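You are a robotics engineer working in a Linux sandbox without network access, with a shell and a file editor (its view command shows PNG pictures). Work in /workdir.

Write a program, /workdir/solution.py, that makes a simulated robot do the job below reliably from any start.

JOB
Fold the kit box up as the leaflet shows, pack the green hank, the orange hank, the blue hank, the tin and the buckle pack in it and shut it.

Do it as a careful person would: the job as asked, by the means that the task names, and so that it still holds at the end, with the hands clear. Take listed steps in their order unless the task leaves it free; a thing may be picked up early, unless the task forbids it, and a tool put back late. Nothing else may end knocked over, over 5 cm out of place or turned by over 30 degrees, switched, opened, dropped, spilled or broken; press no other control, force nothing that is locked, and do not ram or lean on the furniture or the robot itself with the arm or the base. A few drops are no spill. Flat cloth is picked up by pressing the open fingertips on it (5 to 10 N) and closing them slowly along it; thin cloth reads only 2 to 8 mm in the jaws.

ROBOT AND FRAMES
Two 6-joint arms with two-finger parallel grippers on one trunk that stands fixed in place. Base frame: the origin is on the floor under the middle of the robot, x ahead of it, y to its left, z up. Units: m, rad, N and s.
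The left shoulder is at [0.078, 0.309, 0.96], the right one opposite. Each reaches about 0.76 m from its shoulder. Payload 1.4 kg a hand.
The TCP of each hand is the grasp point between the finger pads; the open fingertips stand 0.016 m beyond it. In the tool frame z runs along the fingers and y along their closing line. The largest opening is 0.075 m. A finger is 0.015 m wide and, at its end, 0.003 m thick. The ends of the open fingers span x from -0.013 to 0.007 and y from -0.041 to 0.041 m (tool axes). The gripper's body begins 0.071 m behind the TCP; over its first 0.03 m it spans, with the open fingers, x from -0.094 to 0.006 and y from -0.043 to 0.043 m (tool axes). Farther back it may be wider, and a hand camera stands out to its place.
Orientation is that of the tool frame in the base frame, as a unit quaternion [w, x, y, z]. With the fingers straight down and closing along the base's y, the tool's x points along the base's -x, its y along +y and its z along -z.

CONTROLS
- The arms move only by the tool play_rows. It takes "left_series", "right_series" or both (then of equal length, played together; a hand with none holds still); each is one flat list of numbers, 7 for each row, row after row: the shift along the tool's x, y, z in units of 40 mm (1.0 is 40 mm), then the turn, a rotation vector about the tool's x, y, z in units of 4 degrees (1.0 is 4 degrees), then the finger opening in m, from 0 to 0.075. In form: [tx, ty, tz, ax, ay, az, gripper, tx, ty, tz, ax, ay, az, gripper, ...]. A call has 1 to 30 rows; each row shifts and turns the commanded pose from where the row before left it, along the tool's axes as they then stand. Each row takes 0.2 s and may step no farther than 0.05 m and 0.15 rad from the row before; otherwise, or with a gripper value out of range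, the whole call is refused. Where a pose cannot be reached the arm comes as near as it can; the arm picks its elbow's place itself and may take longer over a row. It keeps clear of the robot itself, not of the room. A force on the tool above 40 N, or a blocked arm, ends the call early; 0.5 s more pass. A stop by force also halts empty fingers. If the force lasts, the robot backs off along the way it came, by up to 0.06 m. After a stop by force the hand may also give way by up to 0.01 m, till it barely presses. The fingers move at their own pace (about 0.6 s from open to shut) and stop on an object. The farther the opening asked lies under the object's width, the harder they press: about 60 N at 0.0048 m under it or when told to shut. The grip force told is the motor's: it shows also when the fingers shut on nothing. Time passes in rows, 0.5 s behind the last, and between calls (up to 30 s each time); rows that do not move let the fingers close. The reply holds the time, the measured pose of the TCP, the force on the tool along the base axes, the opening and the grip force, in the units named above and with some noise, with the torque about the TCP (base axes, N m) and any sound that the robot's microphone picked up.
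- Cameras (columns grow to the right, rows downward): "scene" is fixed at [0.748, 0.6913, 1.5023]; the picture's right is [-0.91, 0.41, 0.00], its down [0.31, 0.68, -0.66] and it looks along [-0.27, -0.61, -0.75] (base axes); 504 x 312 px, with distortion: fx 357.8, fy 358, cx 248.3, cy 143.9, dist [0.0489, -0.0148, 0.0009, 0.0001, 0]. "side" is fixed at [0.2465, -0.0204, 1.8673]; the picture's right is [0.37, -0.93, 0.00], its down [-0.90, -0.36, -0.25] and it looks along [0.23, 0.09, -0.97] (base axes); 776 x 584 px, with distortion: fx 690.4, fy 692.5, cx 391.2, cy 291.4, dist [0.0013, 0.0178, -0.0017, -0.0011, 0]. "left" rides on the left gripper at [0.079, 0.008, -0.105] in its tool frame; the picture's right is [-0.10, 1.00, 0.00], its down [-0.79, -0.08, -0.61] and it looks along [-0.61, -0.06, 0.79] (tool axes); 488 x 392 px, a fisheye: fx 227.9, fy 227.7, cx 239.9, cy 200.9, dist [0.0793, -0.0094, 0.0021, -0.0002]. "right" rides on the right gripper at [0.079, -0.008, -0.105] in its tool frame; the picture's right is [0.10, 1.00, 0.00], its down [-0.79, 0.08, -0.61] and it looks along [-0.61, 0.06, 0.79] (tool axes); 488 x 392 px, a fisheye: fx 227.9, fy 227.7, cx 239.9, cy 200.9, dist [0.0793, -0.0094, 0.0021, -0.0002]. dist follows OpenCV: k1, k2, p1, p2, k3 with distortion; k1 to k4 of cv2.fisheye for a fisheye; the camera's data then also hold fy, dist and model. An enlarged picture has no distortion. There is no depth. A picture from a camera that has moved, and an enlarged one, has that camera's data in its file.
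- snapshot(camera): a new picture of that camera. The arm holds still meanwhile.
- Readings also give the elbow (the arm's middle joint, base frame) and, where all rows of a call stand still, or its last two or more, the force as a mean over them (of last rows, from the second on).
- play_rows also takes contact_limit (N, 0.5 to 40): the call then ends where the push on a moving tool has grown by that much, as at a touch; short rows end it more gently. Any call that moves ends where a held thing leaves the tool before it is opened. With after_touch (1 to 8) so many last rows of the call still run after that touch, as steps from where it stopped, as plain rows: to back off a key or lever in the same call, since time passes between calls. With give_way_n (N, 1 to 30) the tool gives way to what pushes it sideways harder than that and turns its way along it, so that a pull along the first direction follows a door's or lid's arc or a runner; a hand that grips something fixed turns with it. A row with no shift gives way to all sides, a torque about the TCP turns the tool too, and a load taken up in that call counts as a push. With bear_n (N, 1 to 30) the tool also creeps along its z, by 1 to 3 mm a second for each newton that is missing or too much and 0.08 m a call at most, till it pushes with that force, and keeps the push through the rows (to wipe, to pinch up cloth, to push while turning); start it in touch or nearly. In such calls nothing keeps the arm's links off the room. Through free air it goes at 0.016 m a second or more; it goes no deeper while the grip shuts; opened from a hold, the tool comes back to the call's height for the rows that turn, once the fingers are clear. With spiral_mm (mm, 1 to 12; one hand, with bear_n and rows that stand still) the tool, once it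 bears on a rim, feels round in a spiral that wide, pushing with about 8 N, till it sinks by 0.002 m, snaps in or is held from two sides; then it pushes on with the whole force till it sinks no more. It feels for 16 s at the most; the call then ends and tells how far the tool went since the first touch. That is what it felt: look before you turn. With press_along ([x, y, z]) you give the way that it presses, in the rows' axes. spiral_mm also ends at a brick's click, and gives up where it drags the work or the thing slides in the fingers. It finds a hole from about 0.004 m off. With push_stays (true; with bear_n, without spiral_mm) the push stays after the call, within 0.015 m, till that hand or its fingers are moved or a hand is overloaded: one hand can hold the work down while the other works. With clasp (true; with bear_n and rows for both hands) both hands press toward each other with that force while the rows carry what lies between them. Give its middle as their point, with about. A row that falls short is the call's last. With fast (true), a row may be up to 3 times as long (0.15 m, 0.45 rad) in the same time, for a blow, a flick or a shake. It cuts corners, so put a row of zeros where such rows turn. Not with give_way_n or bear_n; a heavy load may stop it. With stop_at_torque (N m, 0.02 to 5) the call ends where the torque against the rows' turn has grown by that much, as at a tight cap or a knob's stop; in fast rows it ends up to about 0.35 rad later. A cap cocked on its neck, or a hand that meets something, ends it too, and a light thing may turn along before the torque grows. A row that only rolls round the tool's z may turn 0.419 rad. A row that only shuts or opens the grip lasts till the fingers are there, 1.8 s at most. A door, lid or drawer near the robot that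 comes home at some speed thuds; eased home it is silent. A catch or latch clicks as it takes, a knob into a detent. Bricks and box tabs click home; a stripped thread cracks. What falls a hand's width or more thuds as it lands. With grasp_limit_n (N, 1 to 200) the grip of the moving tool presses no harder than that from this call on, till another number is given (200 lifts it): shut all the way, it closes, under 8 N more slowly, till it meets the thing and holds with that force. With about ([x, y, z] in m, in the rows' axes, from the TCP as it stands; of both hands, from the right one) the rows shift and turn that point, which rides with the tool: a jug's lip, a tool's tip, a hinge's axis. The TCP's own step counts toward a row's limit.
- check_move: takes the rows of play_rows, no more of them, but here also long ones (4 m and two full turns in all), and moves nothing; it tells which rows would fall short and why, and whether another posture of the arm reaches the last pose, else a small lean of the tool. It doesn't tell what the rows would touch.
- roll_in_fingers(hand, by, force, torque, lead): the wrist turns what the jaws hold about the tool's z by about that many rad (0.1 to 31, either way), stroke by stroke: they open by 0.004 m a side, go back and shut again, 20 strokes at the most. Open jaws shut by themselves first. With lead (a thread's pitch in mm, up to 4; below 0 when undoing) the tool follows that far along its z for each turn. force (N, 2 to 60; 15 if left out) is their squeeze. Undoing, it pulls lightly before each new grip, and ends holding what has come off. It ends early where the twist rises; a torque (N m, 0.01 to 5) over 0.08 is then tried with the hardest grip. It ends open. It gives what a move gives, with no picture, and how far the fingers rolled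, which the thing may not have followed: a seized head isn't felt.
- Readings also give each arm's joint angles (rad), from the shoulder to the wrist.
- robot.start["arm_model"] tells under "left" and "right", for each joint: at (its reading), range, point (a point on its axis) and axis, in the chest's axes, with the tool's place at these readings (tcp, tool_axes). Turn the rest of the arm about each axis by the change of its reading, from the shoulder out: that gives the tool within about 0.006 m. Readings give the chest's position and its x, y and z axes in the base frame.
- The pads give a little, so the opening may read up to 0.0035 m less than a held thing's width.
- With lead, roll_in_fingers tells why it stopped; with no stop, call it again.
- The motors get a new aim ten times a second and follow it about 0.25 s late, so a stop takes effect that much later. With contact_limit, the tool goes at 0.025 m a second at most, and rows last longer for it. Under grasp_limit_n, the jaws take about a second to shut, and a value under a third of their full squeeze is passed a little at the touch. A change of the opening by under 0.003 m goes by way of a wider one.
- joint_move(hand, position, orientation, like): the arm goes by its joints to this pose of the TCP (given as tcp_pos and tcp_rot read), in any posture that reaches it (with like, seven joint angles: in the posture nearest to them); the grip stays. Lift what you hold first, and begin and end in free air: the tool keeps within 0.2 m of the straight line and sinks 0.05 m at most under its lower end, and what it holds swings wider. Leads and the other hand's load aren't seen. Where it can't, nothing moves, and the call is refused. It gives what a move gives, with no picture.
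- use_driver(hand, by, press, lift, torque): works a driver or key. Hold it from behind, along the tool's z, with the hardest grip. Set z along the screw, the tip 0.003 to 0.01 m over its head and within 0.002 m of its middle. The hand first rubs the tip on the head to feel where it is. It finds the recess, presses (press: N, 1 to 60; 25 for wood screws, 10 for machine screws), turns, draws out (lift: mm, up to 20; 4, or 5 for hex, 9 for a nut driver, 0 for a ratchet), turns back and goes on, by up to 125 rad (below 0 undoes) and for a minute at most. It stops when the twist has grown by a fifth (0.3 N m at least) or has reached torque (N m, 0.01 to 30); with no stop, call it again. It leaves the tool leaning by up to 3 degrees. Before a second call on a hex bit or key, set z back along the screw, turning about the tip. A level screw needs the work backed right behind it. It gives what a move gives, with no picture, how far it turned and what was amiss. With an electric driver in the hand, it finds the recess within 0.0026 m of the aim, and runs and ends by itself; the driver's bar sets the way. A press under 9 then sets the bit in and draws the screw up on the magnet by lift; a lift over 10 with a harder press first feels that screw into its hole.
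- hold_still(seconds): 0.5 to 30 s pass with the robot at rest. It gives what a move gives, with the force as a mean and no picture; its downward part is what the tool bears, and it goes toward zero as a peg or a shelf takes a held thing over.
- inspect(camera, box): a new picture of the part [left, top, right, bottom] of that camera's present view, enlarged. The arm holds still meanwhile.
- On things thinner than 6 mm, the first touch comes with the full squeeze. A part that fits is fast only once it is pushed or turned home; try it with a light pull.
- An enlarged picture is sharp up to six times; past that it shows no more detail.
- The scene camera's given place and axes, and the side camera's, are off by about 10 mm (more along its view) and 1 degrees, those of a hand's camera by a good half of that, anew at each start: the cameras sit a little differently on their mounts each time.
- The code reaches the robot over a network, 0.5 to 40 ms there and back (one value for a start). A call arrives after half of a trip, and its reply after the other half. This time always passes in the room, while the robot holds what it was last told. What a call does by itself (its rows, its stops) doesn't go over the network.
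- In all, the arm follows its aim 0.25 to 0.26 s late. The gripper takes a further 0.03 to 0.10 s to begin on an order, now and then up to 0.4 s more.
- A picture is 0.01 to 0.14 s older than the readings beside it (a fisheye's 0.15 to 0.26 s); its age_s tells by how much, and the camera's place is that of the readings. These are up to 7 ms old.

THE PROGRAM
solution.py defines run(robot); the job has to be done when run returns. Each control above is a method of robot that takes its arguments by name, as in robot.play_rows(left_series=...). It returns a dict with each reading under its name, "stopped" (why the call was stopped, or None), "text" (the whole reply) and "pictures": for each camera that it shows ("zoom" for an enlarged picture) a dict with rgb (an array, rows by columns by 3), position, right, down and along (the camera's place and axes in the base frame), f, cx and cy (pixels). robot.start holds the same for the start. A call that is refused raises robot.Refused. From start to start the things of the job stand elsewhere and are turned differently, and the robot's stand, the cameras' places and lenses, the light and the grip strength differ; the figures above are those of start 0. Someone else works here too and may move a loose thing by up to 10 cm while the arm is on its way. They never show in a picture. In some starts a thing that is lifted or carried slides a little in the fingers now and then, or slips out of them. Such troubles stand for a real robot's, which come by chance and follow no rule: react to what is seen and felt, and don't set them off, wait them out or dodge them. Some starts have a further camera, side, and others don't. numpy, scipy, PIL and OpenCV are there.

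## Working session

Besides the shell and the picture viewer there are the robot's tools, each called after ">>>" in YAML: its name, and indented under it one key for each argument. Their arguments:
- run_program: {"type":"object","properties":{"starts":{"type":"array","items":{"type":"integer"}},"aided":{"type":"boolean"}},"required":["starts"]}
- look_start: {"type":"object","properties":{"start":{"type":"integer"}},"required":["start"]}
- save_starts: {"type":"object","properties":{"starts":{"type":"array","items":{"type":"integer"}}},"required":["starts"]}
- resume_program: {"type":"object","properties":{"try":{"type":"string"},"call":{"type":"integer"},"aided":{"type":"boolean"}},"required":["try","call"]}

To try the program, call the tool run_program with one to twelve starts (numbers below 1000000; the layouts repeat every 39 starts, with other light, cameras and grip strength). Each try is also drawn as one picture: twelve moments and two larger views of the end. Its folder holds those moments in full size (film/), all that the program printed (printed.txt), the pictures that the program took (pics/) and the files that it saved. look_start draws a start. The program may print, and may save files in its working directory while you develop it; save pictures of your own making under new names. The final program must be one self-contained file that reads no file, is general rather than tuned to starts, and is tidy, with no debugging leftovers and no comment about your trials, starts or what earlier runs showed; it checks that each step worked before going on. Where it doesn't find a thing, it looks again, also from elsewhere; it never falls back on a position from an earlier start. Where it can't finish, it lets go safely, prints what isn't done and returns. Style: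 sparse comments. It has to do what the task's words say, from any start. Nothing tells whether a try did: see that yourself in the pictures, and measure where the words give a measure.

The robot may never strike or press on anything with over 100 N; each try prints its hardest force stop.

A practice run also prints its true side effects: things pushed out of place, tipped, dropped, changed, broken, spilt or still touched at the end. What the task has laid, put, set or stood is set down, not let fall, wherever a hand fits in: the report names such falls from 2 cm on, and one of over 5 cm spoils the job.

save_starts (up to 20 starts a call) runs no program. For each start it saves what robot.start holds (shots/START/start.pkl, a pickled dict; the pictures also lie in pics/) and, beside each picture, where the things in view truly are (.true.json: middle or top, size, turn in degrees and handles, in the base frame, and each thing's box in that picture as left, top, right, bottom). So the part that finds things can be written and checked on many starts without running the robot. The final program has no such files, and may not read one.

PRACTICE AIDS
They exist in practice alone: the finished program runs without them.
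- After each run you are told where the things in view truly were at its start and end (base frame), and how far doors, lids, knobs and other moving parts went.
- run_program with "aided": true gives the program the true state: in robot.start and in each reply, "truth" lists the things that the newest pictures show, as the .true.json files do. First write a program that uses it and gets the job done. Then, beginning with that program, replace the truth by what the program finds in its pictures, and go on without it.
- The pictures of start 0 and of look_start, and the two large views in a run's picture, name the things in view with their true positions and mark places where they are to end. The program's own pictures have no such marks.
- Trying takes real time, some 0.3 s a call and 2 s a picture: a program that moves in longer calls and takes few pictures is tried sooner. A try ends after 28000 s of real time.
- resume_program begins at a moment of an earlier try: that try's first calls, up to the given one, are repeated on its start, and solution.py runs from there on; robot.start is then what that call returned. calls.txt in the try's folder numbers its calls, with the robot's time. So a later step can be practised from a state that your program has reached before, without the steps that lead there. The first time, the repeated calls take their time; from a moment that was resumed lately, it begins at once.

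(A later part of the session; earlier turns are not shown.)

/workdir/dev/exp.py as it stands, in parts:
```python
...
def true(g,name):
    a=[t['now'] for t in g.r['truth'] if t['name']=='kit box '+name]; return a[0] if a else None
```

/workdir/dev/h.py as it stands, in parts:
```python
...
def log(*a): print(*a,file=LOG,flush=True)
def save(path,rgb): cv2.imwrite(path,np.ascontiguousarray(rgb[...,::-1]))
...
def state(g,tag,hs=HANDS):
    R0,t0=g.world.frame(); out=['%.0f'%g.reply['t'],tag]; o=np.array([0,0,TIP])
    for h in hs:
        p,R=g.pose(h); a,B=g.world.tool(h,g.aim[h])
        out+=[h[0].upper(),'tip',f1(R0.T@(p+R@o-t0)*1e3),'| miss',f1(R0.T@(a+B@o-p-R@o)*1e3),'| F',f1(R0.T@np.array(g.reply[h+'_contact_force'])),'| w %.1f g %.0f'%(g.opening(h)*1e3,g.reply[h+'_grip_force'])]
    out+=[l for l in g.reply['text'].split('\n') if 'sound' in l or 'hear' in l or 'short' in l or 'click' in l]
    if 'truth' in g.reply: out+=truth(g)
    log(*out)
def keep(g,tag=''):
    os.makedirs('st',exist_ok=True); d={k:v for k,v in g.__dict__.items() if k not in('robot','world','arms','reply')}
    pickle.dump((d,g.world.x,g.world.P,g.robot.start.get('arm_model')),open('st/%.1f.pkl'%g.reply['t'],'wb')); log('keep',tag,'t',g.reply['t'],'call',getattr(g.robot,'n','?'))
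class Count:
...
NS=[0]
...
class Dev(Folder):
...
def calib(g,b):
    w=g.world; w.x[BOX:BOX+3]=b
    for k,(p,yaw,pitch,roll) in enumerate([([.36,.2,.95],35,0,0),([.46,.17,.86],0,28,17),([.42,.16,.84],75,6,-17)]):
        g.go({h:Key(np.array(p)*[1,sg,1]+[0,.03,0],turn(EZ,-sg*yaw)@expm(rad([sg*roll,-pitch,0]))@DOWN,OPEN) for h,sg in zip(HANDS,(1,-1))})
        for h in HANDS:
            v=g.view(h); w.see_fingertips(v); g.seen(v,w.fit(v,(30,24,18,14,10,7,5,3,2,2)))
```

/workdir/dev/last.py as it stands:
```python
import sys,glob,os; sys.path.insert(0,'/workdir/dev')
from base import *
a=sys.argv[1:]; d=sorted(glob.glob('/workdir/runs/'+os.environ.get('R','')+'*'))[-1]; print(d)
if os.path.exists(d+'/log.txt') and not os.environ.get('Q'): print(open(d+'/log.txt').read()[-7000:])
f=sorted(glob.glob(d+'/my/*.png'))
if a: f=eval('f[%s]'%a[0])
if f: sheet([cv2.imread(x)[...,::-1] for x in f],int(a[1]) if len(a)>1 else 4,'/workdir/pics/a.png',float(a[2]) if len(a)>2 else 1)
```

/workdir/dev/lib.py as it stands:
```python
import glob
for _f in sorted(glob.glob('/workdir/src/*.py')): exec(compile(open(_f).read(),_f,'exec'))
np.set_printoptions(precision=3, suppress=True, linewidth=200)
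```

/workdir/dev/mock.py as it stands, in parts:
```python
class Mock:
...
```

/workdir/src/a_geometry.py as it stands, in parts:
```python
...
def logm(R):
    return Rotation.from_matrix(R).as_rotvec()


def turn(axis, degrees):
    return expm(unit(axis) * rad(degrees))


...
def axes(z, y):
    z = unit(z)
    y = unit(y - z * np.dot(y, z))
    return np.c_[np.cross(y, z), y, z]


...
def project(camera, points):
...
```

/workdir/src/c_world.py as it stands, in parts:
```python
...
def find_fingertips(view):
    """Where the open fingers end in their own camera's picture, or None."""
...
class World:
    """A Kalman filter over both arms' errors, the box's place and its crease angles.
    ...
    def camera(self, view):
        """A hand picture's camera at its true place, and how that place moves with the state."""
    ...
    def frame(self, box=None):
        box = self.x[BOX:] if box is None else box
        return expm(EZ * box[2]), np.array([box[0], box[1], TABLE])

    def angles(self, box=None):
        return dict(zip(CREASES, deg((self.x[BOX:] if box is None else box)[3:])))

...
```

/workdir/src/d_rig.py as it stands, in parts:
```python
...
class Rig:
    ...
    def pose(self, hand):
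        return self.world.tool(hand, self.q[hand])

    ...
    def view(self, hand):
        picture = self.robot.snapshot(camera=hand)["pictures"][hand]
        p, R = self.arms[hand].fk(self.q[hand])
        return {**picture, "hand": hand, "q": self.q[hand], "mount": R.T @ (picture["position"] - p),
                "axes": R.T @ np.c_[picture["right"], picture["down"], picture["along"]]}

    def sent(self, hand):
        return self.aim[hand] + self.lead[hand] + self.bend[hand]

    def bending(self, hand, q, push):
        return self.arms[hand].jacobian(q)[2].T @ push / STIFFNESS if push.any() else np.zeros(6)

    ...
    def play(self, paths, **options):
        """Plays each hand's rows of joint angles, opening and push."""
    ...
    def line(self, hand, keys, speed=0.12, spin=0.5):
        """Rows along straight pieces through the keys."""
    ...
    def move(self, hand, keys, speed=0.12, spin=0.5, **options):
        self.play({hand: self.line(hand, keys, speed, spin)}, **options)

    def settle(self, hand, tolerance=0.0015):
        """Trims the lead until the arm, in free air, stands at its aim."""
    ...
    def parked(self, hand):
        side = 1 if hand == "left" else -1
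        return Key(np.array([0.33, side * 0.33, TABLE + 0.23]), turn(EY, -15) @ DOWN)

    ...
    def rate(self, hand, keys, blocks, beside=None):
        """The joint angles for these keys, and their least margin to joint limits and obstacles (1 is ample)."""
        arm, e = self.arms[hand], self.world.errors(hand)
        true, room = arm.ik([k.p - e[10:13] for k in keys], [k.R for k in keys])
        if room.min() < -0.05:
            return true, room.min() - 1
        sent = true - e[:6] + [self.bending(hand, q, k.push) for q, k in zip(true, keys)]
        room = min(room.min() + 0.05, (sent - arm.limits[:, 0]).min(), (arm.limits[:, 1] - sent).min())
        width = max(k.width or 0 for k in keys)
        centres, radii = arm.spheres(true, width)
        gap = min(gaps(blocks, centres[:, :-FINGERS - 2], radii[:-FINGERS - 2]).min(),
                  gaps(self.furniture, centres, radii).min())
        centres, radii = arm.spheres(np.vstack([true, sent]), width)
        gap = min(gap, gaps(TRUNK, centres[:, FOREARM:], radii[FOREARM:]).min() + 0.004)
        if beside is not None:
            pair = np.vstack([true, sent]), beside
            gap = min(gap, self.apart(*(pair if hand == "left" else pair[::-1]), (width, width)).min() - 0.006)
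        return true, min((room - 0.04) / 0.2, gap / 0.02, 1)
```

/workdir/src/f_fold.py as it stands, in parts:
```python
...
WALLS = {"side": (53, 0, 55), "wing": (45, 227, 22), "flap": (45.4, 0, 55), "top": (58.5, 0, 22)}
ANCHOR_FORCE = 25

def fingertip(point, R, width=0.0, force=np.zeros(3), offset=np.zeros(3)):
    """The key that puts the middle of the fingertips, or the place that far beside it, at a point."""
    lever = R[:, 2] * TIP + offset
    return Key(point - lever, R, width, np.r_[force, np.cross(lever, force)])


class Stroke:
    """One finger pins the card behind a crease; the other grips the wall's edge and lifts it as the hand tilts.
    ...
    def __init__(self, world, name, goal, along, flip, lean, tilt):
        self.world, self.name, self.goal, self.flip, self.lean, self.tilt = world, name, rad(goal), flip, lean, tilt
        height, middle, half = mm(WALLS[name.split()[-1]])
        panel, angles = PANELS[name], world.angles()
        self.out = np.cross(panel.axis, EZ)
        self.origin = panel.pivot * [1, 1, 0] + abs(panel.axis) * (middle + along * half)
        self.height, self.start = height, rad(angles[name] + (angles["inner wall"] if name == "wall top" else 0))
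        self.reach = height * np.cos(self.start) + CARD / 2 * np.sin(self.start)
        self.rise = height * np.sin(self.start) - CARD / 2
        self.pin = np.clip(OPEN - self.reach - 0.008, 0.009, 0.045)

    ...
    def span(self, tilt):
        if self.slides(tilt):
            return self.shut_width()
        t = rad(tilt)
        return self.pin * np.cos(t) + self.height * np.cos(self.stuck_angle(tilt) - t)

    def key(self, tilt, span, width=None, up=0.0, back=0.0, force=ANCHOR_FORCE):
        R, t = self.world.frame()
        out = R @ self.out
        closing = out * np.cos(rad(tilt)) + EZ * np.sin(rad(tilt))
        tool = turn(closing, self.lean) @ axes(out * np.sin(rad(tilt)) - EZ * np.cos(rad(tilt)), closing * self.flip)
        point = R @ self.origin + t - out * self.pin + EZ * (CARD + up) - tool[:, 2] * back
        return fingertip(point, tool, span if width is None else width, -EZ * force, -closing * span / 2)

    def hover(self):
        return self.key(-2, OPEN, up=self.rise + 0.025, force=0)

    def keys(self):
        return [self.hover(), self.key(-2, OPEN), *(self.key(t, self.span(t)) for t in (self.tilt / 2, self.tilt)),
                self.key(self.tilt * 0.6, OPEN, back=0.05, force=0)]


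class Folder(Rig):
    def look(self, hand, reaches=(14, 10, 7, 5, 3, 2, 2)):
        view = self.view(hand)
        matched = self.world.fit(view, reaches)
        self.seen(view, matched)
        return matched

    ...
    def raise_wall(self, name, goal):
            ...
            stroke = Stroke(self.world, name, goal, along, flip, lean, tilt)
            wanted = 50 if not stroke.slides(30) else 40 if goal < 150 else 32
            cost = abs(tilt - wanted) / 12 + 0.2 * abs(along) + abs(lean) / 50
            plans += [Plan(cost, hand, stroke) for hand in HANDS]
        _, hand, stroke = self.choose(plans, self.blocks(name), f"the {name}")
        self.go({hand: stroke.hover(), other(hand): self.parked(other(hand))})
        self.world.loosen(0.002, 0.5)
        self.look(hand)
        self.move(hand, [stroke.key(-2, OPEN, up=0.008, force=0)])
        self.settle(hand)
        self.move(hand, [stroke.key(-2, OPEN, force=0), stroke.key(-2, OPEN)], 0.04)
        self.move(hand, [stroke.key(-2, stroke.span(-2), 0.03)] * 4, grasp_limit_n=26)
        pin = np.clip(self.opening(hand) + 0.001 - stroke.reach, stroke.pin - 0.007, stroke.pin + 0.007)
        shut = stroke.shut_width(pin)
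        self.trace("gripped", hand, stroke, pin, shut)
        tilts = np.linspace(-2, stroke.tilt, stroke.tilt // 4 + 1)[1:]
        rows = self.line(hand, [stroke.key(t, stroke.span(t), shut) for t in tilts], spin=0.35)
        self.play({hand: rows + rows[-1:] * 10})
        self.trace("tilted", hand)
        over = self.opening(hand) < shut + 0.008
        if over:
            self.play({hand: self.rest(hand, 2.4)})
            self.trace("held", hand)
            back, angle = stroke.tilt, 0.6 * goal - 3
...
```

View /workdir/pics/a.png

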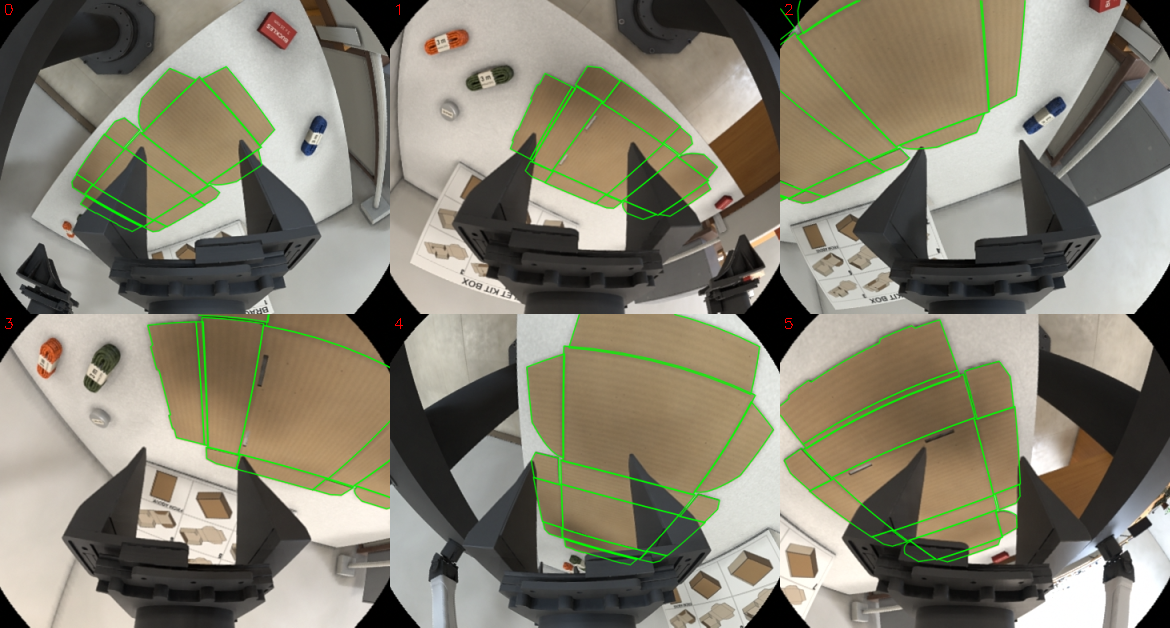

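```bash
cd /workdir && sed -i 's/self.out = np.cross(panel.axis, EZ)/self.out = np.cross(EZ, panel.axis)/' src/f_fold.py && cat > dev/t5.py <<'E'
exec(open('/workdir/dev/h.py').read()); exec(open('/workdir/dev/mock.py').read())
m=Mock(0); g=Folder(m); m.g=g
def best(name):
    B=[TABLE_TOP]; 
    for tilt in (50,42,34,26):
        for along,flip,lean,h in itertools.product((0,-1,1),(1,-1),(0,-15,15,-28,28),HANDS):
            s=Stroke(g.world,name,137,along,flip,lean,tilt)
            if g.rate(h,s.keys(),B)[1]>.3: return tilt
    return 0
xs=[.33,.36,.39,.42,.45,.48,.51]
for name in('right side','left side','right wing','left wing'):
  print(name)
  for y in(-.1,0,.1):
    out=[]
    for yaw in(-25,0,25):
        row=[]
        for x in xs:
            g.world.x[BOX:BOX+3]=[x,y,rad(yaw)]; row.append(best(name))
        out.append(' '.join('%2d'%t for t in row))
    print('  y',y,' | '.join(out),flush=True)
E
time python3 dev/t5.py
python3 - <<'E'
import json,glob
for n in range(39):
    T={}
    for f in glob.glob(f'/workdir/shots/{n}/pics/*.true.json'):
        for t in json.load(open(f))['things']: T[t['name']]=t
    b=T['kit box']; print(n,b['centre'][:2],int(b['yaw']),end=' | ')
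E
```

```text
right side
  y -0.1 50 50 50 50 50 50 50 | 50 50 50 50 50  0  0 | 50 50 50 50 50  0  0
  y 0 50 50 50 50 50 50 50 | 50 50 50 50 42  0  0 | 50 50 50 50 50 50 50
  y 0.1 50 50 50 50 50  0  0 | 50 50 50 50 50  0  0 | 50 50 50 50 50 50 50
left side
  y -0.1 50 50 50 50 50 50 50 |  0 42 50 50 42 42 42 | 50 50 50 50 50 50 50
  y 0 42 50 50 50 50 50 50 |  0 34 42 50 42 42 34 | 42 50 50 50 50 50 50
  y 0.1 50 50 50 50 50 50 50 |  0 42 50 50 42 42 42 | 50 50 50 50 50 50 50
right wing
  y -0.1 50  0  0  0  0  0  0 | 50 50 50 50 50  0  0 | 50 50 50 50 50 50 50
  y 0 50 50  0  0  0  0  0 | 50 50 50 50 50  0  0 | 50 50 50 50 50 50 50
  y 0.1 50 50 50  0  0  0  0 | 50 50 50 50 50  0  0 | 50 50 50 50 50 50 50
left wing
  y -0.1 50 50 42 26  0  0  0 |  0 42 42 42 42 42 34 |  0  0  0 50 50 50 50
  y 0 42 42 42 34 34 26  0 |  0 50 50 42 42 42 34 |  0  0  0 50 50 50 50
  y 0.1 50 50 42 42 42 34 26 |  0 50 50 42 42 34 34 |  0  0  0 50 50 50 50
0 [0.477, -0.028] 5 | 1 [0.514, 0.044] 19 | 2 [0.495, -0.026] -14 | 3 [0.449, -0.044] 2 | 4 [0.457, 0.024] 27 | 5 [0.456, -0.006] 32 | 6 [0.299, 0.002] 163 | 7 [0.377, 0.021] 31 | 8 [0.455, -0.059] 10 | 9 [0.47, -0.099] -16 | 10 [0.41, -0.068] 4 | 11 [0.423, 0.011] -23 | 12 [0.45, -0.138] 12 | 13 [0.393, 0.072] -176 | 14 [0.416, 0.004] 27 | 15 [0.386, -0.069] -8 | 16 [0.4, -0.119] 26 | 17 [0.358, -0.15] 8 | 18 [0.473, -0.064] -26 | 19 [0.396, -0.032] -20 | 20 [0.45, 0.006] 27 | 21 [0.457, -0.035] -8 | 22 [0.399, -0.056] 18 | 23 [0.397, -0.071] -26 | 24 [0.303, -0.057] -21 | 25 [0.495, -0.087] 22 | 26 [0.31, 0.036] 9 | 27 [0.458, 0.003] 13 | 28 [0.461, -0.102] 17 | 29 [0.449, 0.023] 6 | 30 [0.362, -0.04] -28 | 31 [0.352, -0.062] -13 | 32 [0.503, 0.058] -178 | 33 [0.486, -0.071] -19 | 34 [0.402, -0.013] 18 | 35 [0.361, 0.077] -14 | 36 [0.485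, 0.112] 144 | 37 [0.303, 0.04] -12 | 38 [0.445, -0.008] -4 | 
real	0m17.784s
user	0m17.491s
sys	0m0.056s
```

```bash
cd /workdir && cat > solution.py <<'E'
exec(open('/workdir/dev/h.py').read())
def run(robot):
    g=Dev(Count(robot,0)); g.furniture=[(np.eye(3),np.array([.78,0,.85]),np.array([.12,.3,.15]))]
    if hasattr(robot,'g'): robot.g=g
    calib(g,[.41,-.068,rad(4)]); keep(g,'cal')
    for name in ('right side','left side'):
        for k in range(3):
            if g.world.angles()[name]>70: break
            g.raise_wall(name,137)
        keep(g,name)
E
cat > dev/dry.py <<'E'
import sys,os
exec(open('/workdir/solution.py').read()); exec(open('/workdir/dev/mock.py').read())
os.makedirs('/tmp/dry',exist_ok=True); os.chdir('/tmp/dry')
World.fit=lambda *a,**k:100; World.see_fingertips=lambda *a:None; show=peek=lambda *a,**k:None
if len(sys.argv)>2:
    def resume(robot,run,cls,n=0):
        d,x,P,mod=pickle.load(open(glob.glob(f'/workdir/runs/{run}*/st/{sys.argv[2]}.pkl')[0],'rb'))
        g=cls(Count(robot,n)); g.__dict__.update(d); g.world.x,g.world.P=x,P; robot.g=g
        for h in HANDS: robot.pose[h]=g.arms[h].fk(g.sent(h))
        return g
m=Mock(int(sys.argv[1])); t=time.time(); run(m); print('t',m.t,'calls',m.n,'cpu',time.time()-t)
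E
python3 dev/dry.py 10 | grep -v look | cut -c1-150
```

```text
keep cal t 5.5 call 9
  stroke right side flip -1 lean 20 tilt 50 origin 102 -55 0 pin 14.0 meas 7.0 shut 5.2
11 gripped R tip 121 -55 2 | miss 0 0 -0 | F 0 0 0 | w 30.0 g 0
16 tilted R tip 107 -55 26 | miss 0 -0 -0 | F 0 0 0 | w 5.2 g 0
19 held R tip 107 -55 26 | miss 0 -0 -0 | F 0 0 0 | w 5.2 g 0
23 after R tip 124 -55 83 | miss 0 -0 -0 | F 0 0 0 | w 75.0 g 0
keep right side t 23.3 call 19
  stroke left side flip -1 lean 20 tilt 42 origin -102 0 0 pin 14.0 meas 7.0 shut 5.2
30 gripped L tip -121 0 2 | miss 0 -0 0 | F 0 0 0 | w 30.0 g 0
34 tilted L tip -111 0 24 | miss 0 0 -0 | F 0 0 0 | w 5.2 g 0
37 held L tip -111 0 24 | miss 0 0 -0 | F 0 0 0 | w 5.2 g 0
41 after L tip -124 0 83 | miss -0 -0 -0 | F 0 0 0 | w 75.0 g 0
keep left side t 40.9 call 29
t 40.9 calls 19 cpu 0.4052448272705078
```

>>> run_program:
  starts: [10]
  aided: true

```text
start 10: the program crashed; ended at 21 s after 17 calls; force stops 0; side effects: kit right side is still touched; picture: runs/025_start10/film.png
truly, at the start (base frame, m): kit box middle [0.41, -0.068, 0.741], turned 4.0 degrees; green hank middle [0.61, -0.254, 0.75], turned 169.0 degrees; kit box inside top [0.41, -0.066, 0.743], turned 4.0 degrees; orange hank middle [0.394, -0.451, 0.75], turned 175.0 degrees; blue hank middle [0.473, 0.386, 0.75], turned 14.0 degrees; tin middle [0.353, -0.39, 0.749], turned 160.0 degrees; buckle pack middle [0.289, 0.377, 0.749], turned -29.0 degrees; cord end fuser plug middle [0.28, 0.553, 0.83], turned 180.0 degrees; kit box left front ear middle [0.29, -0.185, 0.741], turned to -0.0 degrees (shut 90.0, open 0.0); kit box inner wall middle [0.422, -0.235, 0.741], turned to -0.0 degrees (shut 90.0, open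 0.0); kit box wall top middle [0.42, -0.206, 0.741], turned to -0.0 degrees (shut 90.0, open 0.0); top right parts cabinet drawer middle [0.495, 0.665, 0.904], slid to 0.0 (shut 0.0, open 0.125); kit box front wall middle [0.418, -0.176, 0.741], turned to -0.0 degrees (shut 90.0, open 0.0); middle right parts cabinet drawer middle [0.495, 0.665, 0.84], slid to 0.0 (shut 0.0, open 0.125); kit box left side middle [0.282, -0.078, 0.741], turned to 0.0 degrees (shut 90.0, open 0.0); cord end fuser cord middle [0.279, 0.641, 0.76]
truly, at the end (base frame, m): kit box middle [0.399, -0.07, 0.741], turned 2.0 degrees; green hank middle [0.61, -0.254, 0.75], turned 169.0 degrees; kit box inside top [0.399, -0.068, 0.743], turned 2.0 degrees; orange hank middle [0.394, -0.451, 0.75], turned 175.0 degrees; blue hank middle [0.473, 0.386, 0.75], turned 14.0 degrees; tin middle [0.353, -0.39, 0.749], turned 160.0 degrees; buckle pack middle [0.289, 0.377, 0.749], turned -29.0 degrees; kit box right front ear middle [0.532, -0.172, 0.742], turned to 0.7 degrees (shut 90.0, open 0.0); kit box right side middle [0.528, -0.065, 0.741], turned to -0.0 degrees (shut 90.0, open 0.0); kit box front wall middle [0.404, -0.178, 0.742], turned to 0.2 degrees (shut 90.0, open 0.0); kit box wall top middle [0.405, -0.208, 0.742], turned to -0.0 degrees (shut 90.0, open 0.0); kit box inner wall middle [0.406, -0.237, 0.742], turned to -0.0 degrees (shut 90.0, open 0.0); kit box right back ear middle [0.523, 0.043, 0.742], turned to 0.0 degrees (shut 90.0, open 0.0); kit box back wall middle [0.395, 0.038, 0.742], turned to -0.0 degrees (shut 90.0, open 0.0); kit box left front ear middle [0.276, -0.183, 0.742], turned to 0.1 degrees (shut 90.0, open 0.0); kit box left side middle [0.271,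 -0.075, 0.742], turned to 0.0 degrees (shut 90.0, open 0.0)
truly, parts that move: kit box left front ear turns from 90 (shut) to 0 (open) degrees: -0 at the start, -0 to 0.1 on the way, 0.1 at the end; kit box inner wall turns from 90 (shut) to 0 (open) degrees: -0 at the start, -0 to -0 on the way, -0 at the end; kit box wall top turns from 90 (shut) to 0 (open) degrees: -0 at the start, -0 to -0 on the way, -0 at the end; top right parts cabinet drawer slides from 0 (shut) to 125 (open) mm: 0 at the start, 0 to 0 on the way, 0 at the end; kit box front wall turns from 90 (shut) to 0 (open) degrees: -0 at the start, -0 to 0.4 on the way, 0.2 at the end; middle right parts cabinet drawer slides from 0 (shut) to 125 (open) mm: 0 at the start, 0 to 0 on the way, 0 at the end; kit box left side turns from 90 (shut) to 0 (open) degrees: 0 at the start, 0 to 0 on the way, 0 at the end; kit box lid flap turns from 90 (shut) to 0 (open) degrees: 0 at the start, 0 to 0 on the way, -0 at the end
Traceback (most recent call last):
  File "solution.py", line 9, in run
    g.raise_wall(name,137)
    ~~~~~~~~~~~~^^^^^^^^^^
  File "/workdir/src/f_fold.py", line 115, in raise_wall
    self.play({hand: rows + rows[-1:] * 10})
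    ~~~~~~~~~^^^^^^^^^^^^^^^^^^^^^^^^^^^^^^^
  File "/workdir/src/d_rig.py", line 96, in play
    self.send({h: np.array(Q) for h, Q in sent.items()}, widths, **options)
    ~~~~~~~~~^^^^^^^^^^^^^^^^^^^^^^^^^^^^^^^^^^^^^^^^^^^^^^^^^^^^^^^^^^^^^^
  File "/workdir/src/d_rig.py", line 83, in send
    raise Trouble(self.reply["stopped"] or "an arm fell short of its aim")
<run_path>.Trouble: stopped in row 22 (right hand): the arm was blocked (hand on something outside); the commanded pose is now the measured one
```

```bash
cd /workdir && python3 dev/last.py '6:' 4 .8
```

```text
/workdir/runs/025_start10
  look 1 left 209 {} [ 0.401 -0.07   0.102]
  look 2 right 188 {} [ 0.404 -0.064  0.114]
  look 3 left 78 {} [ 0.4   -0.061  0.091]
  look 4 right 81 {} [ 0.399 -0.061  0.09 ]
  look 5 left 185 {} [ 0.398 -0.061  0.095]
  look 6 right 147 {} [ 0.399 -0.061  0.097]
keep cal t 6.5 call 9
  look 7 right 154 {} [ 0.398 -0.06   0.089]
  stroke right side flip -1 lean 20 tilt 50 origin 102 -55 0 pin 14.0 meas 7.0 shut 5.2
15 gripped R tip 130 -55 -0 | miss -9 0 2 | F -5 -1 23 | w 42.3 g 18 {'right side': 3} [(0.409, -0.068, 4.0, 0)]
```

```bash
cd /workdir && cat runs/025_start10/calls.txt | cut -c1-60 | tail -8; cat > dev/t6.py <<'E'
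exec(open('/workdir/dev/h.py').read())
import sys
d,x,P,m=pickle.load(open(sorted(glob.glob(sys.argv[1]+'/st/*'))[0],'rb'))
for k in(0,22): print(deg(x[k:k+6]),deg(x[k+6:k+10]),x[k+10:k+13]*1e3,deg(x[k+13:k+16]),x[k+16:k+19]*1e3,deg(x[k+19:k+22])); print('  sd',deg(np.sqrt(np.diag(P))[k:k+6]),np.sqrt(np.diag(P))[k+16:k+19]*1e3,deg(np.sqrt(np.diag(P))[k+19:k+22]))
for f in sorted(glob.glob(sys.argv[1]+'/my/*.pkl')):
    v=pickle.load(open(f,'rb'))[0]; u=find_fingertips(v); print(v['hand'],None if u is None else u.ravel())
E
python3 dev/t6.py runs/025_start10; cp runs/025_start10/film.png pics/b.png; ls runs/025_start10/film
```

```text
10 9.0 s play_rows
11 9.0 s snapshot
12 9.8 s play_rows
13 10.6 s play_rows
14 11.3 s play_rows
15 13.0 s play_rows
16 15.4 s play_rows
17 20.9 s play_rows
[-1.283  0.265  0.068  4.524 -0.6   -2.502] [ 0.025  0.033  0.429 -0.859] [1.119 0.02  0.137] [ 0.234 -0.123  0.203] [-0.774  0.402  9.926] [ 0.23  -0.085  0.036]
  sd [0.347 0.586 0.562 0.405 0.458 0.427] [0.578 0.893 0.513] [0.292 0.281 0.259]
[-0.073 -0.237  0.188  0.965 -1.734  1.914] [0.044 0.044 0.278 0.192] [-0.864 -0.178 -0.489] [ 0.097 -0.389 -0.012] [ 9.627  1.96  -8.452] [ 0.    -0.439  0.168]
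  sd [0.339 0.581 0.572 0.416 0.466 0.426] [0.598 0.958 0.525] [0.275 0.245 0.244]
left [172.491 188.25  305.385 177.75 ]
right [178.989 175.5   293.718 184.5  ]
left None
right [178.998 175.5   293.72  184.75 ]
left [172.531 188.25  305.437 177.25 ]
right [179.02 175.5  293.75 184.5 ]
right [179.006 175.5   293.734 184.5  ]
00_0s.png
01_0s.png
02_6s.png
03_6s.png
04_6s.png
05_13s.png
06_13s.png
07_21s.png
08_21s.png
09_21s.png
10_21s.png
11_21s.png
```

View /workdir/runs/025_start10/my/007.png

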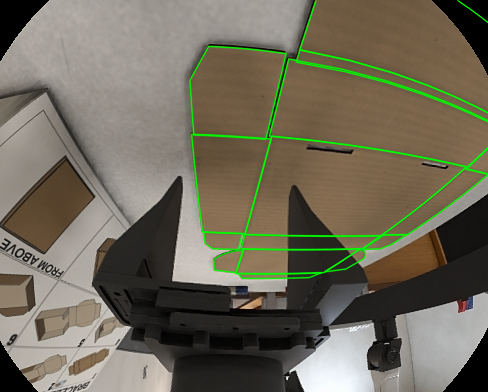

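```bash
cd /workdir && cat >> dev/h.py <<'E'
def zoomhand(g,h,box=(150,120,330,260)):
    z=g.robot.inspect(camera=h,box=list(box))['pictures']['zoom']; NS[0]+=1; os.makedirs('my',exist_ok=True); save('my/%03d.png'%NS[0],z['rgb'])
def spy(g,h,c,at,half=40):
    R0,t0=g.world.frame(); u=project(c,R0@mm(at)+t0); x=np.clip(u[0],half,488-half); y=np.clip(u[1],half*.7,392-half*.7); zoomhand(g,h,[int(x-half),int(y-half*.7),int(x+half),int(y+half*.7)])
def bk(g,tip,z,y,w=0.,F=(0,0,0)):
    R0,t0=g.world.frame(); return fingertip(R0@mm(tip)+t0,R0@axes(np.array(z,float),np.array(y,float)),w,R0@np.array(F,float))
E
cat > solution.py <<'E'
exec(open('/workdir/dev/h.py').read())
def run(robot):
    g=resume(robot,'025',Dev,9); hand='right'
    stroke=Stroke(g.world,'right side',137,-1,-1,20,50)
    g.go({hand: stroke.hover(), 'left': bk(g,[70,110,25],[.5,-.8,-1],[1,0,0],OPEN)}); g.look(hand); state(g,'hover',[hand])
    c=g.world.camera(g.view('left'))[0]
    def pic(t): state(g,t,[hand]); spy(g,'left',c,[125,-55,8],42)
    g.move(hand, [stroke.key(-2, OPEN, up=0.008, force=0)]); state(g,'low',[hand]); g.settle(hand); pic('settled')
    g.move(hand, [stroke.key(-2, OPEN, force=0)],.04); pic('touch')
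    g.move(hand, [stroke.key(-2, OPEN,force=10)], 0.04); pic('10')
    g.move(hand, [stroke.key(-2, OPEN)], 0.04); pic('25'); log(deg(logm(g.pose(hand)[1].T@stroke.key(-2,OPEN).R)),deg(g.aim[hand]-g.q[hand]),deg(g.bend[hand]))
    g.move(hand, [stroke.key(-2, stroke.span(-2), 0.03)] * 4, grasp_limit_n=26); pic('grip')
E
python3 dev/dry.py 10 6.5 | tail -1
```

```text
3 settled R tip 125 -55 10 | miss -0 0 -0 | F 0 0 0 | w 75.0 g 0Traceback (most recent call last):
  File "/workdir/dev/dry.py", line 11, in <module>
    m=Mock(int(sys.argv[1])); t=time.time(); run(m); print('t',m.t,'calls',m.n,'cpu',time.time()-t)
                                             ~~~^^^
  File "<string>", line 8, in run
  File "<string>", line 7, in pic
  File "<string>", line 64, in spy
  File "<string>", line 62, in zoomhand
  File "<string>", line 33, in __getattr__
AttributeError: 'Mock' object has no attribute 'inspect'
```

>>> resume_program:
  try: "025_start10"
  call: 9
  aided: true

```text
start 10: the program ran to its end; ended at 16 s after 15 calls; force stops 0; side effects: kit back is still touched; kit right side is still touched; picture: runs/026_start10/film.png
truly, at the start (base frame, m): kit box middle [0.41, -0.068, 0.741], turned 4.0 degrees; green hank middle [0.61, -0.254, 0.75], turned 169.0 degrees; kit box inside top [0.41, -0.066, 0.743], turned 4.0 degrees; orange hank middle [0.394, -0.451, 0.75], turned 175.0 degrees; blue hank middle [0.473, 0.386, 0.75], turned 14.0 degrees; tin middle [0.353, -0.39, 0.749], turned 160.0 degrees; buckle pack middle [0.289, 0.377, 0.749], turned -29.0 degrees; cord end fuser plug middle [0.28, 0.553, 0.83], turned 180.0 degrees; kit box left front ear middle [0.29, -0.185, 0.741], turned to -0.0 degrees (shut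 90.0, open 0.0); kit box inner wall middle [0.422, -0.235, 0.741], turned to -0.0 degrees (shut 90.0, open 0.0); kit box wall top middle [0.42, -0.206, 0.741], turned to -0.0 degrees (shut 90.0, open 0.0); top right parts cabinet drawer middle [0.495, 0.665, 0.904], slid to 0.0 (shut 0.0, open 0.125); kit box front wall middle [0.418, -0.176, 0.741], turned to -0.0 degrees (shut 90.0, open 0.0); middle right parts cabinet drawer middle [0.495, 0.665, 0.84], slid to 0.0 (shut 0.0, open 0.125); kit box left side middle [0.282, -0.078, 0.741], turned to 0.0 degrees (shut 90.0, open 0.0); cord end fuser cord middle [0.279, 0.641, 0.76]
truly, at the end (base frame, m): kit box middle [0.409, -0.068, 0.742], turned 4.0 degrees; green hank middle [0.61, -0.254, 0.75], turned 169.0 degrees; kit box inside top [0.409, -0.066, 0.743], turned 4.0 degrees; orange hank middle [0.394, -0.451, 0.75], turned 175.0 degrees; blue hank middle [0.473, 0.386, 0.75], turned 14.0 degrees; tin middle [0.353, -0.39, 0.749], turned 160.0 degrees; buckle pack middle [0.289, 0.377, 0.749], turned -29.0 degrees; kit box right front ear middle [0.544, -0.166, 0.743], turned to 0.1 degrees (shut 90.0, open 0.0); kit box right side middle [0.537, -0.059, 0.743], turned to 2.6 degrees (shut 90.0, open 0.0); kit box right back ear middle [0.529, 0.049, 0.743], turned to 0.0 degrees (shut 90.0, open 0.0); kit box back wall middle [0.401, 0.04, 0.742], turned to 0.0 degrees (shut 90.0, open 0.0); kit box right lid wing middle [0.511, 0.155, 0.742], turned to 0.0 degrees (shut 90.0, open 0.0); kit box lid middle [0.394, 0.143, 0.742], turned to -0.0 degrees (shut 90.0, open 0.0); kit box front wall middle [0.416, -0.176, 0.742], turned to 0.2 degrees (shut 90.0, open 0.0); kit box wall top middle [0.419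, -0.205, 0.742], turned to -0.0 degrees (shut 90.0, open 0.0); kit box inner wall middle [0.421, -0.235, 0.742], turned to -0.0 degrees (shut 90.0, open 0.0)
truly, parts that move: kit box left front ear turns from 90 (shut) to 0 (open) degrees: -0 at the start, -0 to -0 on the way, -0 at the end; kit box inner wall turns from 90 (shut) to 0 (open) degrees: -0 at the start, -0 to -0 on the way, -0 at the end; kit box wall top turns from 90 (shut) to 0 (open) degrees: -0 at the start, -0 to -0 on the way, -0 at the end; top right parts cabinet drawer slides from 0 (shut) to 125 (open) mm: 0 at the start, 0 to 0 on the way, 0 at the end; kit box front wall turns from 90 (shut) to 0 (open) degrees: -0 at the start, -0 to 0.2 on the way, 0.2 at the end; middle right parts cabinet drawer slides from 0 (shut) to 125 (open) mm: 0 at the start, 0 to 0 on the way, 0 at the end; kit box left side turns from 90 (shut) to 0 (open) degrees: 0 at the start, 0 to 0 on the way, 0 at the end; kit box lid flap turns from 90 (shut) to 0 (open) degrees: 0 at the start, 0 to 0 on the way, 0 at the end
```

```bash
cd /workdir && python3 dev/last.py '1:' 3 .7
```

```text
/workdir/runs/026_start10
from /workdir/runs/025_start10/st/6.5.pkl 6.7
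  look 1 right 152 {} [ 0.398 -0.061  0.093]
9 hover R tip 123 -54 24 | miss 2 -0 1 | F -7 -1 0 | w 75.3 g 0 {} [(0.41, -0.068, 4.0, 0)]
10 low R tip 123 -54 9 | miss 2 -1 1 | F 3 1 2 | w 75.3 g 0 {} [(0.41, -0.068, 4.0, 0)]
11 settled R tip 122 -57 4 | miss 3 2 5 | F -14 -2 1 | w 75.3 g 0 {} [(0.41, -0.068, 4.0, 0)]
12 touch R tip 125 -57 3 | miss 0 2 -1 | F -2 0 4 | w 75.3 g 0 {} [(0.41, -0.068, 4.0, 0)]
13 10 R tip 124 -57 1 | miss 1 2 1 | F 5 2 13 | w 75.3 g 0 {} [(0.41, -0.068, 4.0, 0)]
14 25 R tip 123 -57 -3 | miss 2 2 4 | F -2 0 26 | w 75.3 g 0 {} [(0.41, -0.068, 4.0, 0)]
[ 0.285 -0.532 -0.194] [ 0.051 -0.362 -0.235  0.132 -0.432  0.008] [ 0.     8.24   3.926 -3.511  3.774 -1.695]
16 grip R tip 126 -55 -0 | miss -5 -0 2 | F -1 -1 22 | w 50.3 g 9 {'right side': 3} [(0.409, -0.068, 4.0, 0)]
```

View /workdir/pics/a.png

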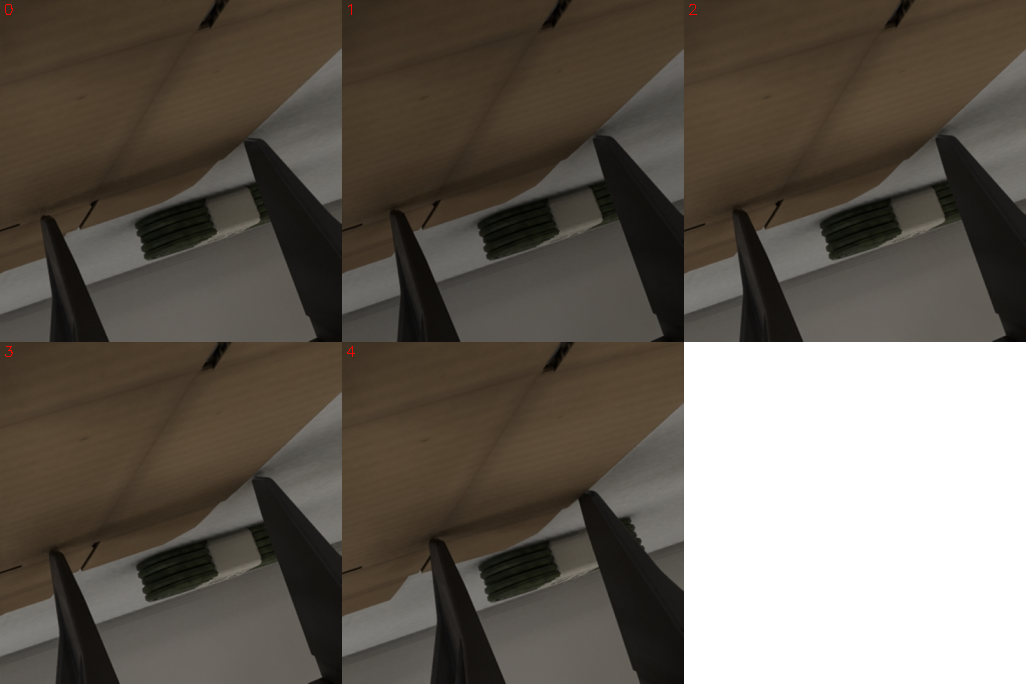

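```bash
cd /workdir && sed -i 's/show=peek=lambda/show=peek=spy=zoomhand=lambda/' dev/dry.py && cat > solution.py <<'E'
exec(open('/workdir/dev/h.py').read())
def run(robot):
    g=resume(robot,'025',Dev,9); h='right'
    for t,lean in ((45,0),(45,20),(0,0)):
        z=turn([np.cos(rad(t)),0,np.sin(rad(t))],-lean)@[np.sin(rad(t)),0,-np.cos(rad(t))]; y=[-np.cos(rad(t)),0,-np.sin(rad(t))]
        K=lambda up,N: bk(g,[80,-30,3+up],z,y,0.,(0,0,-N))
        g.go({h:K(40,0),'left':g.parked('left')}); g.move(h,[K(0,0)])
        try:
            for N in (14,18,22,26,30,34):
                rows=g.line(h,[K(0,N)]); a=g.arms[h].fk(g.aim[h]+g.bending(h,g.aim[h],K(0,N).push)); b=g.arms[h].fk(g.q[h])
                log(t,lean,N,'gap mm %.0f deg %.1f'%(norm(a[0]-b[0])*1e3,deg(norm(logm(a[1].T@b[1])))),deg(g.bending(h,g.aim[h],K(0,N).push)).round(0))
                g.play({h:rows+rows[-1:]*4}); state(g,'',[h])
            g.move(h,[K(0,0)])
        except Trouble as e: log(e); state(g,'',[h])
        g.move(h,[K(40,0)])
E
python3 dev/dry.py 10 6.5 | tail -1
```

```text
t 44.79999999999999 calls 30 cpu 0.24421262741088867
```

>>> resume_program:
  try: "025_start10"
  call: 9

```text
start 10: the program ran to its end; ended at 40 s after 22 calls; force stops 0; side effects: none; picture: runs/027_start10/film.png
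truly, at the start (base frame, m): kit box middle [0.41, -0.068, 0.741], turned 4.0 degrees; green hank middle [0.61, -0.254, 0.75], turned 169.0 degrees; kit box inside top [0.41, -0.066, 0.743], turned 4.0 degrees; orange hank middle [0.394, -0.451, 0.75], turned 175.0 degrees; blue hank middle [0.473, 0.386, 0.75], turned 14.0 degrees; tin middle [0.353, -0.39, 0.749], turned 160.0 degrees; buckle pack middle [0.289, 0.377, 0.749], turned -29.0 degrees; cord end fuser plug middle [0.28, 0.553, 0.83], turned 180.0 degrees; kit box left front ear middle [0.29, -0.185, 0.741], turned to -0.0 degrees (shut 90.0, open 0.0); kit box inner wall middle [0.422, -0.235, 0.741], turned to -0.0 degrees (shut 90.0, open 0.0); kit box wall top middle [0.42, -0.206, 0.741], turned to -0.0 degrees (shut 90.0, open 0.0); top right parts cabinet drawer middle [0.495, 0.665, 0.904], slid to 0.0 (shut 0.0, open 0.125); kit box front wall middle [0.418, -0.176, 0.741], turned to -0.0 degrees (shut 90.0, open 0.0); middle right parts cabinet drawer middle [0.495, 0.665, 0.84], slid to 0.0 (shut 0.0, open 0.125); kit box left side middle [0.282, -0.078, 0.741], turned to 0.0 degrees (shut 90.0, open 0.0); cord end fuser cord middle [0.279, 0.641, 0.76]
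truly, at the end (base frame, m): kit box middle [0.414, -0.068, 0.741], turned 5.0 degrees; green hank middle [0.61, -0.254, 0.75], turned 169.0 degrees; kit box inside top [0.413, -0.066, 0.743], turned 5.0 degrees; orange hank middle [0.394, -0.451, 0.75], turned 175.0 degrees; blue hank middle [0.473, 0.386, 0.75], turned 14.0 degrees; tin middle [0.353, -0.39, 0.749], turned 160.0 degrees; buckle pack middle [0.289, 0.377, 0.749], turned -29.0 degrees; kit box right side middle [0.541, -0.057, 0.742], turned to 0.1 degrees (shut 90.0, open 0.0); kit box right front ear middle [0.55, -0.164, 0.742], turned to 0.0 degrees (shut 90.0, open 0.0); kit box front wall middle [0.423, -0.176, 0.742], turned to 0.0 degrees (shut 90.0, open 0.0); kit box wall top middle [0.425, -0.206, 0.742], turned to -0.0 degrees (shut 90.0, open 0.0); kit box right back ear middle [0.532, 0.05, 0.742], turned to 0.0 degrees (shut 90.0, open 0.0); kit box inner wall middle [0.428, -0.235, 0.742], turned to -0.0 degrees (shut 90.0, open 0.0); kit box back wall middle [0.405, 0.04, 0.742], turned to 0.0 degrees (shut 90.0, open 0.0); kit box left side middle [0.286, -0.079, 0.742], turned to 0.0 degrees (shut 90.0, open 0.0); kit box left front ear middle [0.295, -0.186, 0.742], turned to -0.0 degrees (shut 90.0, open 0.0)
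truly, parts that move: kit box left front ear turns from 90 (shut) to 0 (open) degrees: -0 at the start, -0 to -0 on the way, -0 at the end; kit box inner wall turns from 90 (shut) to 0 (open) degrees: -0 at the start, -0 to -0 on the way, -0 at the end; kit box wall top turns from 90 (shut) to 0 (open) degrees: -0 at the start, -0 to -0 on the way, -0 at the end; top right parts cabinet drawer slides from 0 (shut) to 125 (open) mm: 0 at the start, 0 to 0 on the way, 0 at the end; kit box front wall turns from 90 (shut) to 0 (open) degrees: -0 at the start, -0 to -0 on the way, 0 at the end; middle right parts cabinet drawer slides from 0 (shut) to 125 (open) mm: 0 at the start, 0 to 0 on the way, 0 at the end; kit box left side turns from 90 (shut) to 0 (open) degrees: 0 at the start, 0 to 0 on the way, 0 at the end; kit box lid turns from 90 (shut) to 0 (open) degrees: 0 at the start, 0 to 0 on the way, 0 at the end
```

```bash
cd /workdir && python3 dev/last.py
```

```text
/workdir/runs/027_start10
from /workdir/runs/025_start10/st/6.5.pkl 6.7
45 0 14 gap mm 104 deg 19.1 [ 0.  4.  3. 10. -7.  3.]
12  R tip 80 -23 1 | miss 0 -7 2 | F -4 -0 17 | w 0.0 g 37
45 0 18 gap mm 126 deg 23.3 [ 0.  6.  3. 13. -9.  3.]
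14  R tip 78 -24 -1 | miss 2 -6 4 | F -1 0 18 | w 0.0 g 37
45 0 22 gap mm 151 deg 28.1 [  0.   7.   4.  16. -11.   4.]
15  R tip 76 -23 -3 | miss 4 -7 6 | F -3 -0 23 | w 0.0 g 37
45 0 26 gap mm 177 deg 32.6 [  0.   8.   5.  19. -13.   5.]
stopped in row 5 (right hand): the arm was blocked; the commanded pose is now the measured one
17  R tip 82 -26 6 | miss -0 -0 0 | F -2 -2 6 | w 0.0 g 37
45 20 14 gap mm 85 deg 14.3 [  0.   4.   2.   4. -11.   3.]
22  R tip 81 -21 3 | miss -1 -9 0 | F 0 -0 17 | w 0.0 g 37
45 20 18 gap mm 103 deg 18.0 [  0.   6.   3.   5. -14.   3.]
24  R tip 78 -22 0 | miss 2 -8 3 | F -0 1 22 | w 0.0 g 37
45 20 22 gap mm 122 deg 22.0 [  0.   7.   3.   6. -18.   4.]
26  R tip 77 -22 -1 | miss 3 -8 4 | F -0 0 25 | w 0.0 g 37
45 20 26 gap mm 143 deg 25.9 [  0.   8.   4.   7. -21.   5.]
27  R tip 76 -23 -5 | miss 4 -7 8 | F 1 2 27 | w 0.0 g 38
45 20 30 gap mm 162 deg 29.9 [  0.   9.   5.   9. -24.   5.]
stopped in row 5 (right hand): the arm was blocked; the commanded pose is now the measured one
29  R tip 80 -29 9 | miss 0 0 -0 | F -1 -2 2 | w 0.0 g 37
0 0 14 gap mm 54 deg 4.8 [ 0.  5.  2. -1. -4.  0.]
35  R tip 73 -20 -0 | miss 7 -10 3 | F -2 -1 20 | w 0.0 g 38
0 0 18 gap mm 66 deg 6.2 [ 0.  6.  3. -1. -5.  0.]
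36  R tip 72 -20 -1 | miss 8 -10 4 | F 1 1 24 | w 0.0 g 38
0 0 22 gap mm 80 deg 8.0 [ 0.  7.  4. -2. -6.  0.]
38  R tip 70 -20 -3 | miss 10 -10 6 | F 0 -0 28 | w 0.0 g 38
0 0 26 gap mm 93 deg 9.4 [ 0.  9.  4. -2. -7.  0.]
stopped in row 5 (right hand): the arm was blocked (hand on something outside); the commanded pose is now the measured one
40  R tip 71 -25 4 | miss -0 -0 0 | F 1 -0 3 | w 0.0 g 37
```

```bash
cd /workdir
python3 - <<'E'
s=open('src/f_fold.py').read()
s=s.replace("ANCHOR_FORCE = 25","PIN_FORCE, PIN_GRIP = 22, 16")
s=s.replace("back=0.0, force=ANCHOR_FORCE):\n        R, t = self.world.frame()","back=0.0, force=None):\n        R, t = self.world.frame()\n        force = PIN_FORCE - tilt / 20 if force is None else force")
s=s.replace('''        self.move(hand, [stroke.key(-2, OPEN, up=0.008, force=0)])
        self.settle(hand)
        self.move(hand, [stroke.key(-2, OPEN, force=0), stroke.key(-2, OPEN)], 0.04)
        self.move(hand, [stroke.key(-2, stroke.span(-2), 0.03)] * 4, grasp_limit_n=26)
''','''        self.move(hand, [stroke.key(-2, OPEN, up=0.006, force=0), *[stroke.key(-2, OPEN, force=0)] * 2,
                         stroke.key(-2, OPEN), *[stroke.key(-2, stroke.span(-2), 0.03)] * 5], grasp_limit_n=PIN_GRIP)
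''').replace('key(-2,','key(-3,').replace('span(-2)','span(-3)').replace('linspace(-2,','linspace(-3,')
open('src/f_fold.py','w').write(s)
s=open('src/d_rig.py').read()
s=s.replace('''        sent = true - e[:6] + [self.bending(hand, q, k.push) for q, k in zip(true, keys)]
        room = min(room.min() + 0.05, (sent - arm.limits[:, 0]).min(), (arm.limits[:, 1] - sent).min())
''','''        bend = np.array([self.bending(hand, q, k.push) for q, k in zip(true, keys)])
        sent = true - e[:6] + bend
        room = min(room.min() + 0.05, (sent - arm.limits[:, 0]).min(), (arm.limits[:, 1] - sent).min(),
                   4 * (0.31 - abs(bend).max()))
''')
open('src/d_rig.py','w').write(s)
E
cat > solution.py <<'E'
exec(open('/workdir/dev/h.py').read())
def run(robot):
    g=resume(robot,'025',Dev,9)
    try:
      for name in ('right side','left side'):
        for k in range(3):
            if g.world.angles()[name]>70: break
            g.raise_wall(name,137)
        keep(g,name)
    except Trouble as e: log(e)
E
python3 dev/dry.py 10 6.5 | tail -1
```

```text
t 32.6 calls 12 cpu 0.4181089401245117
```

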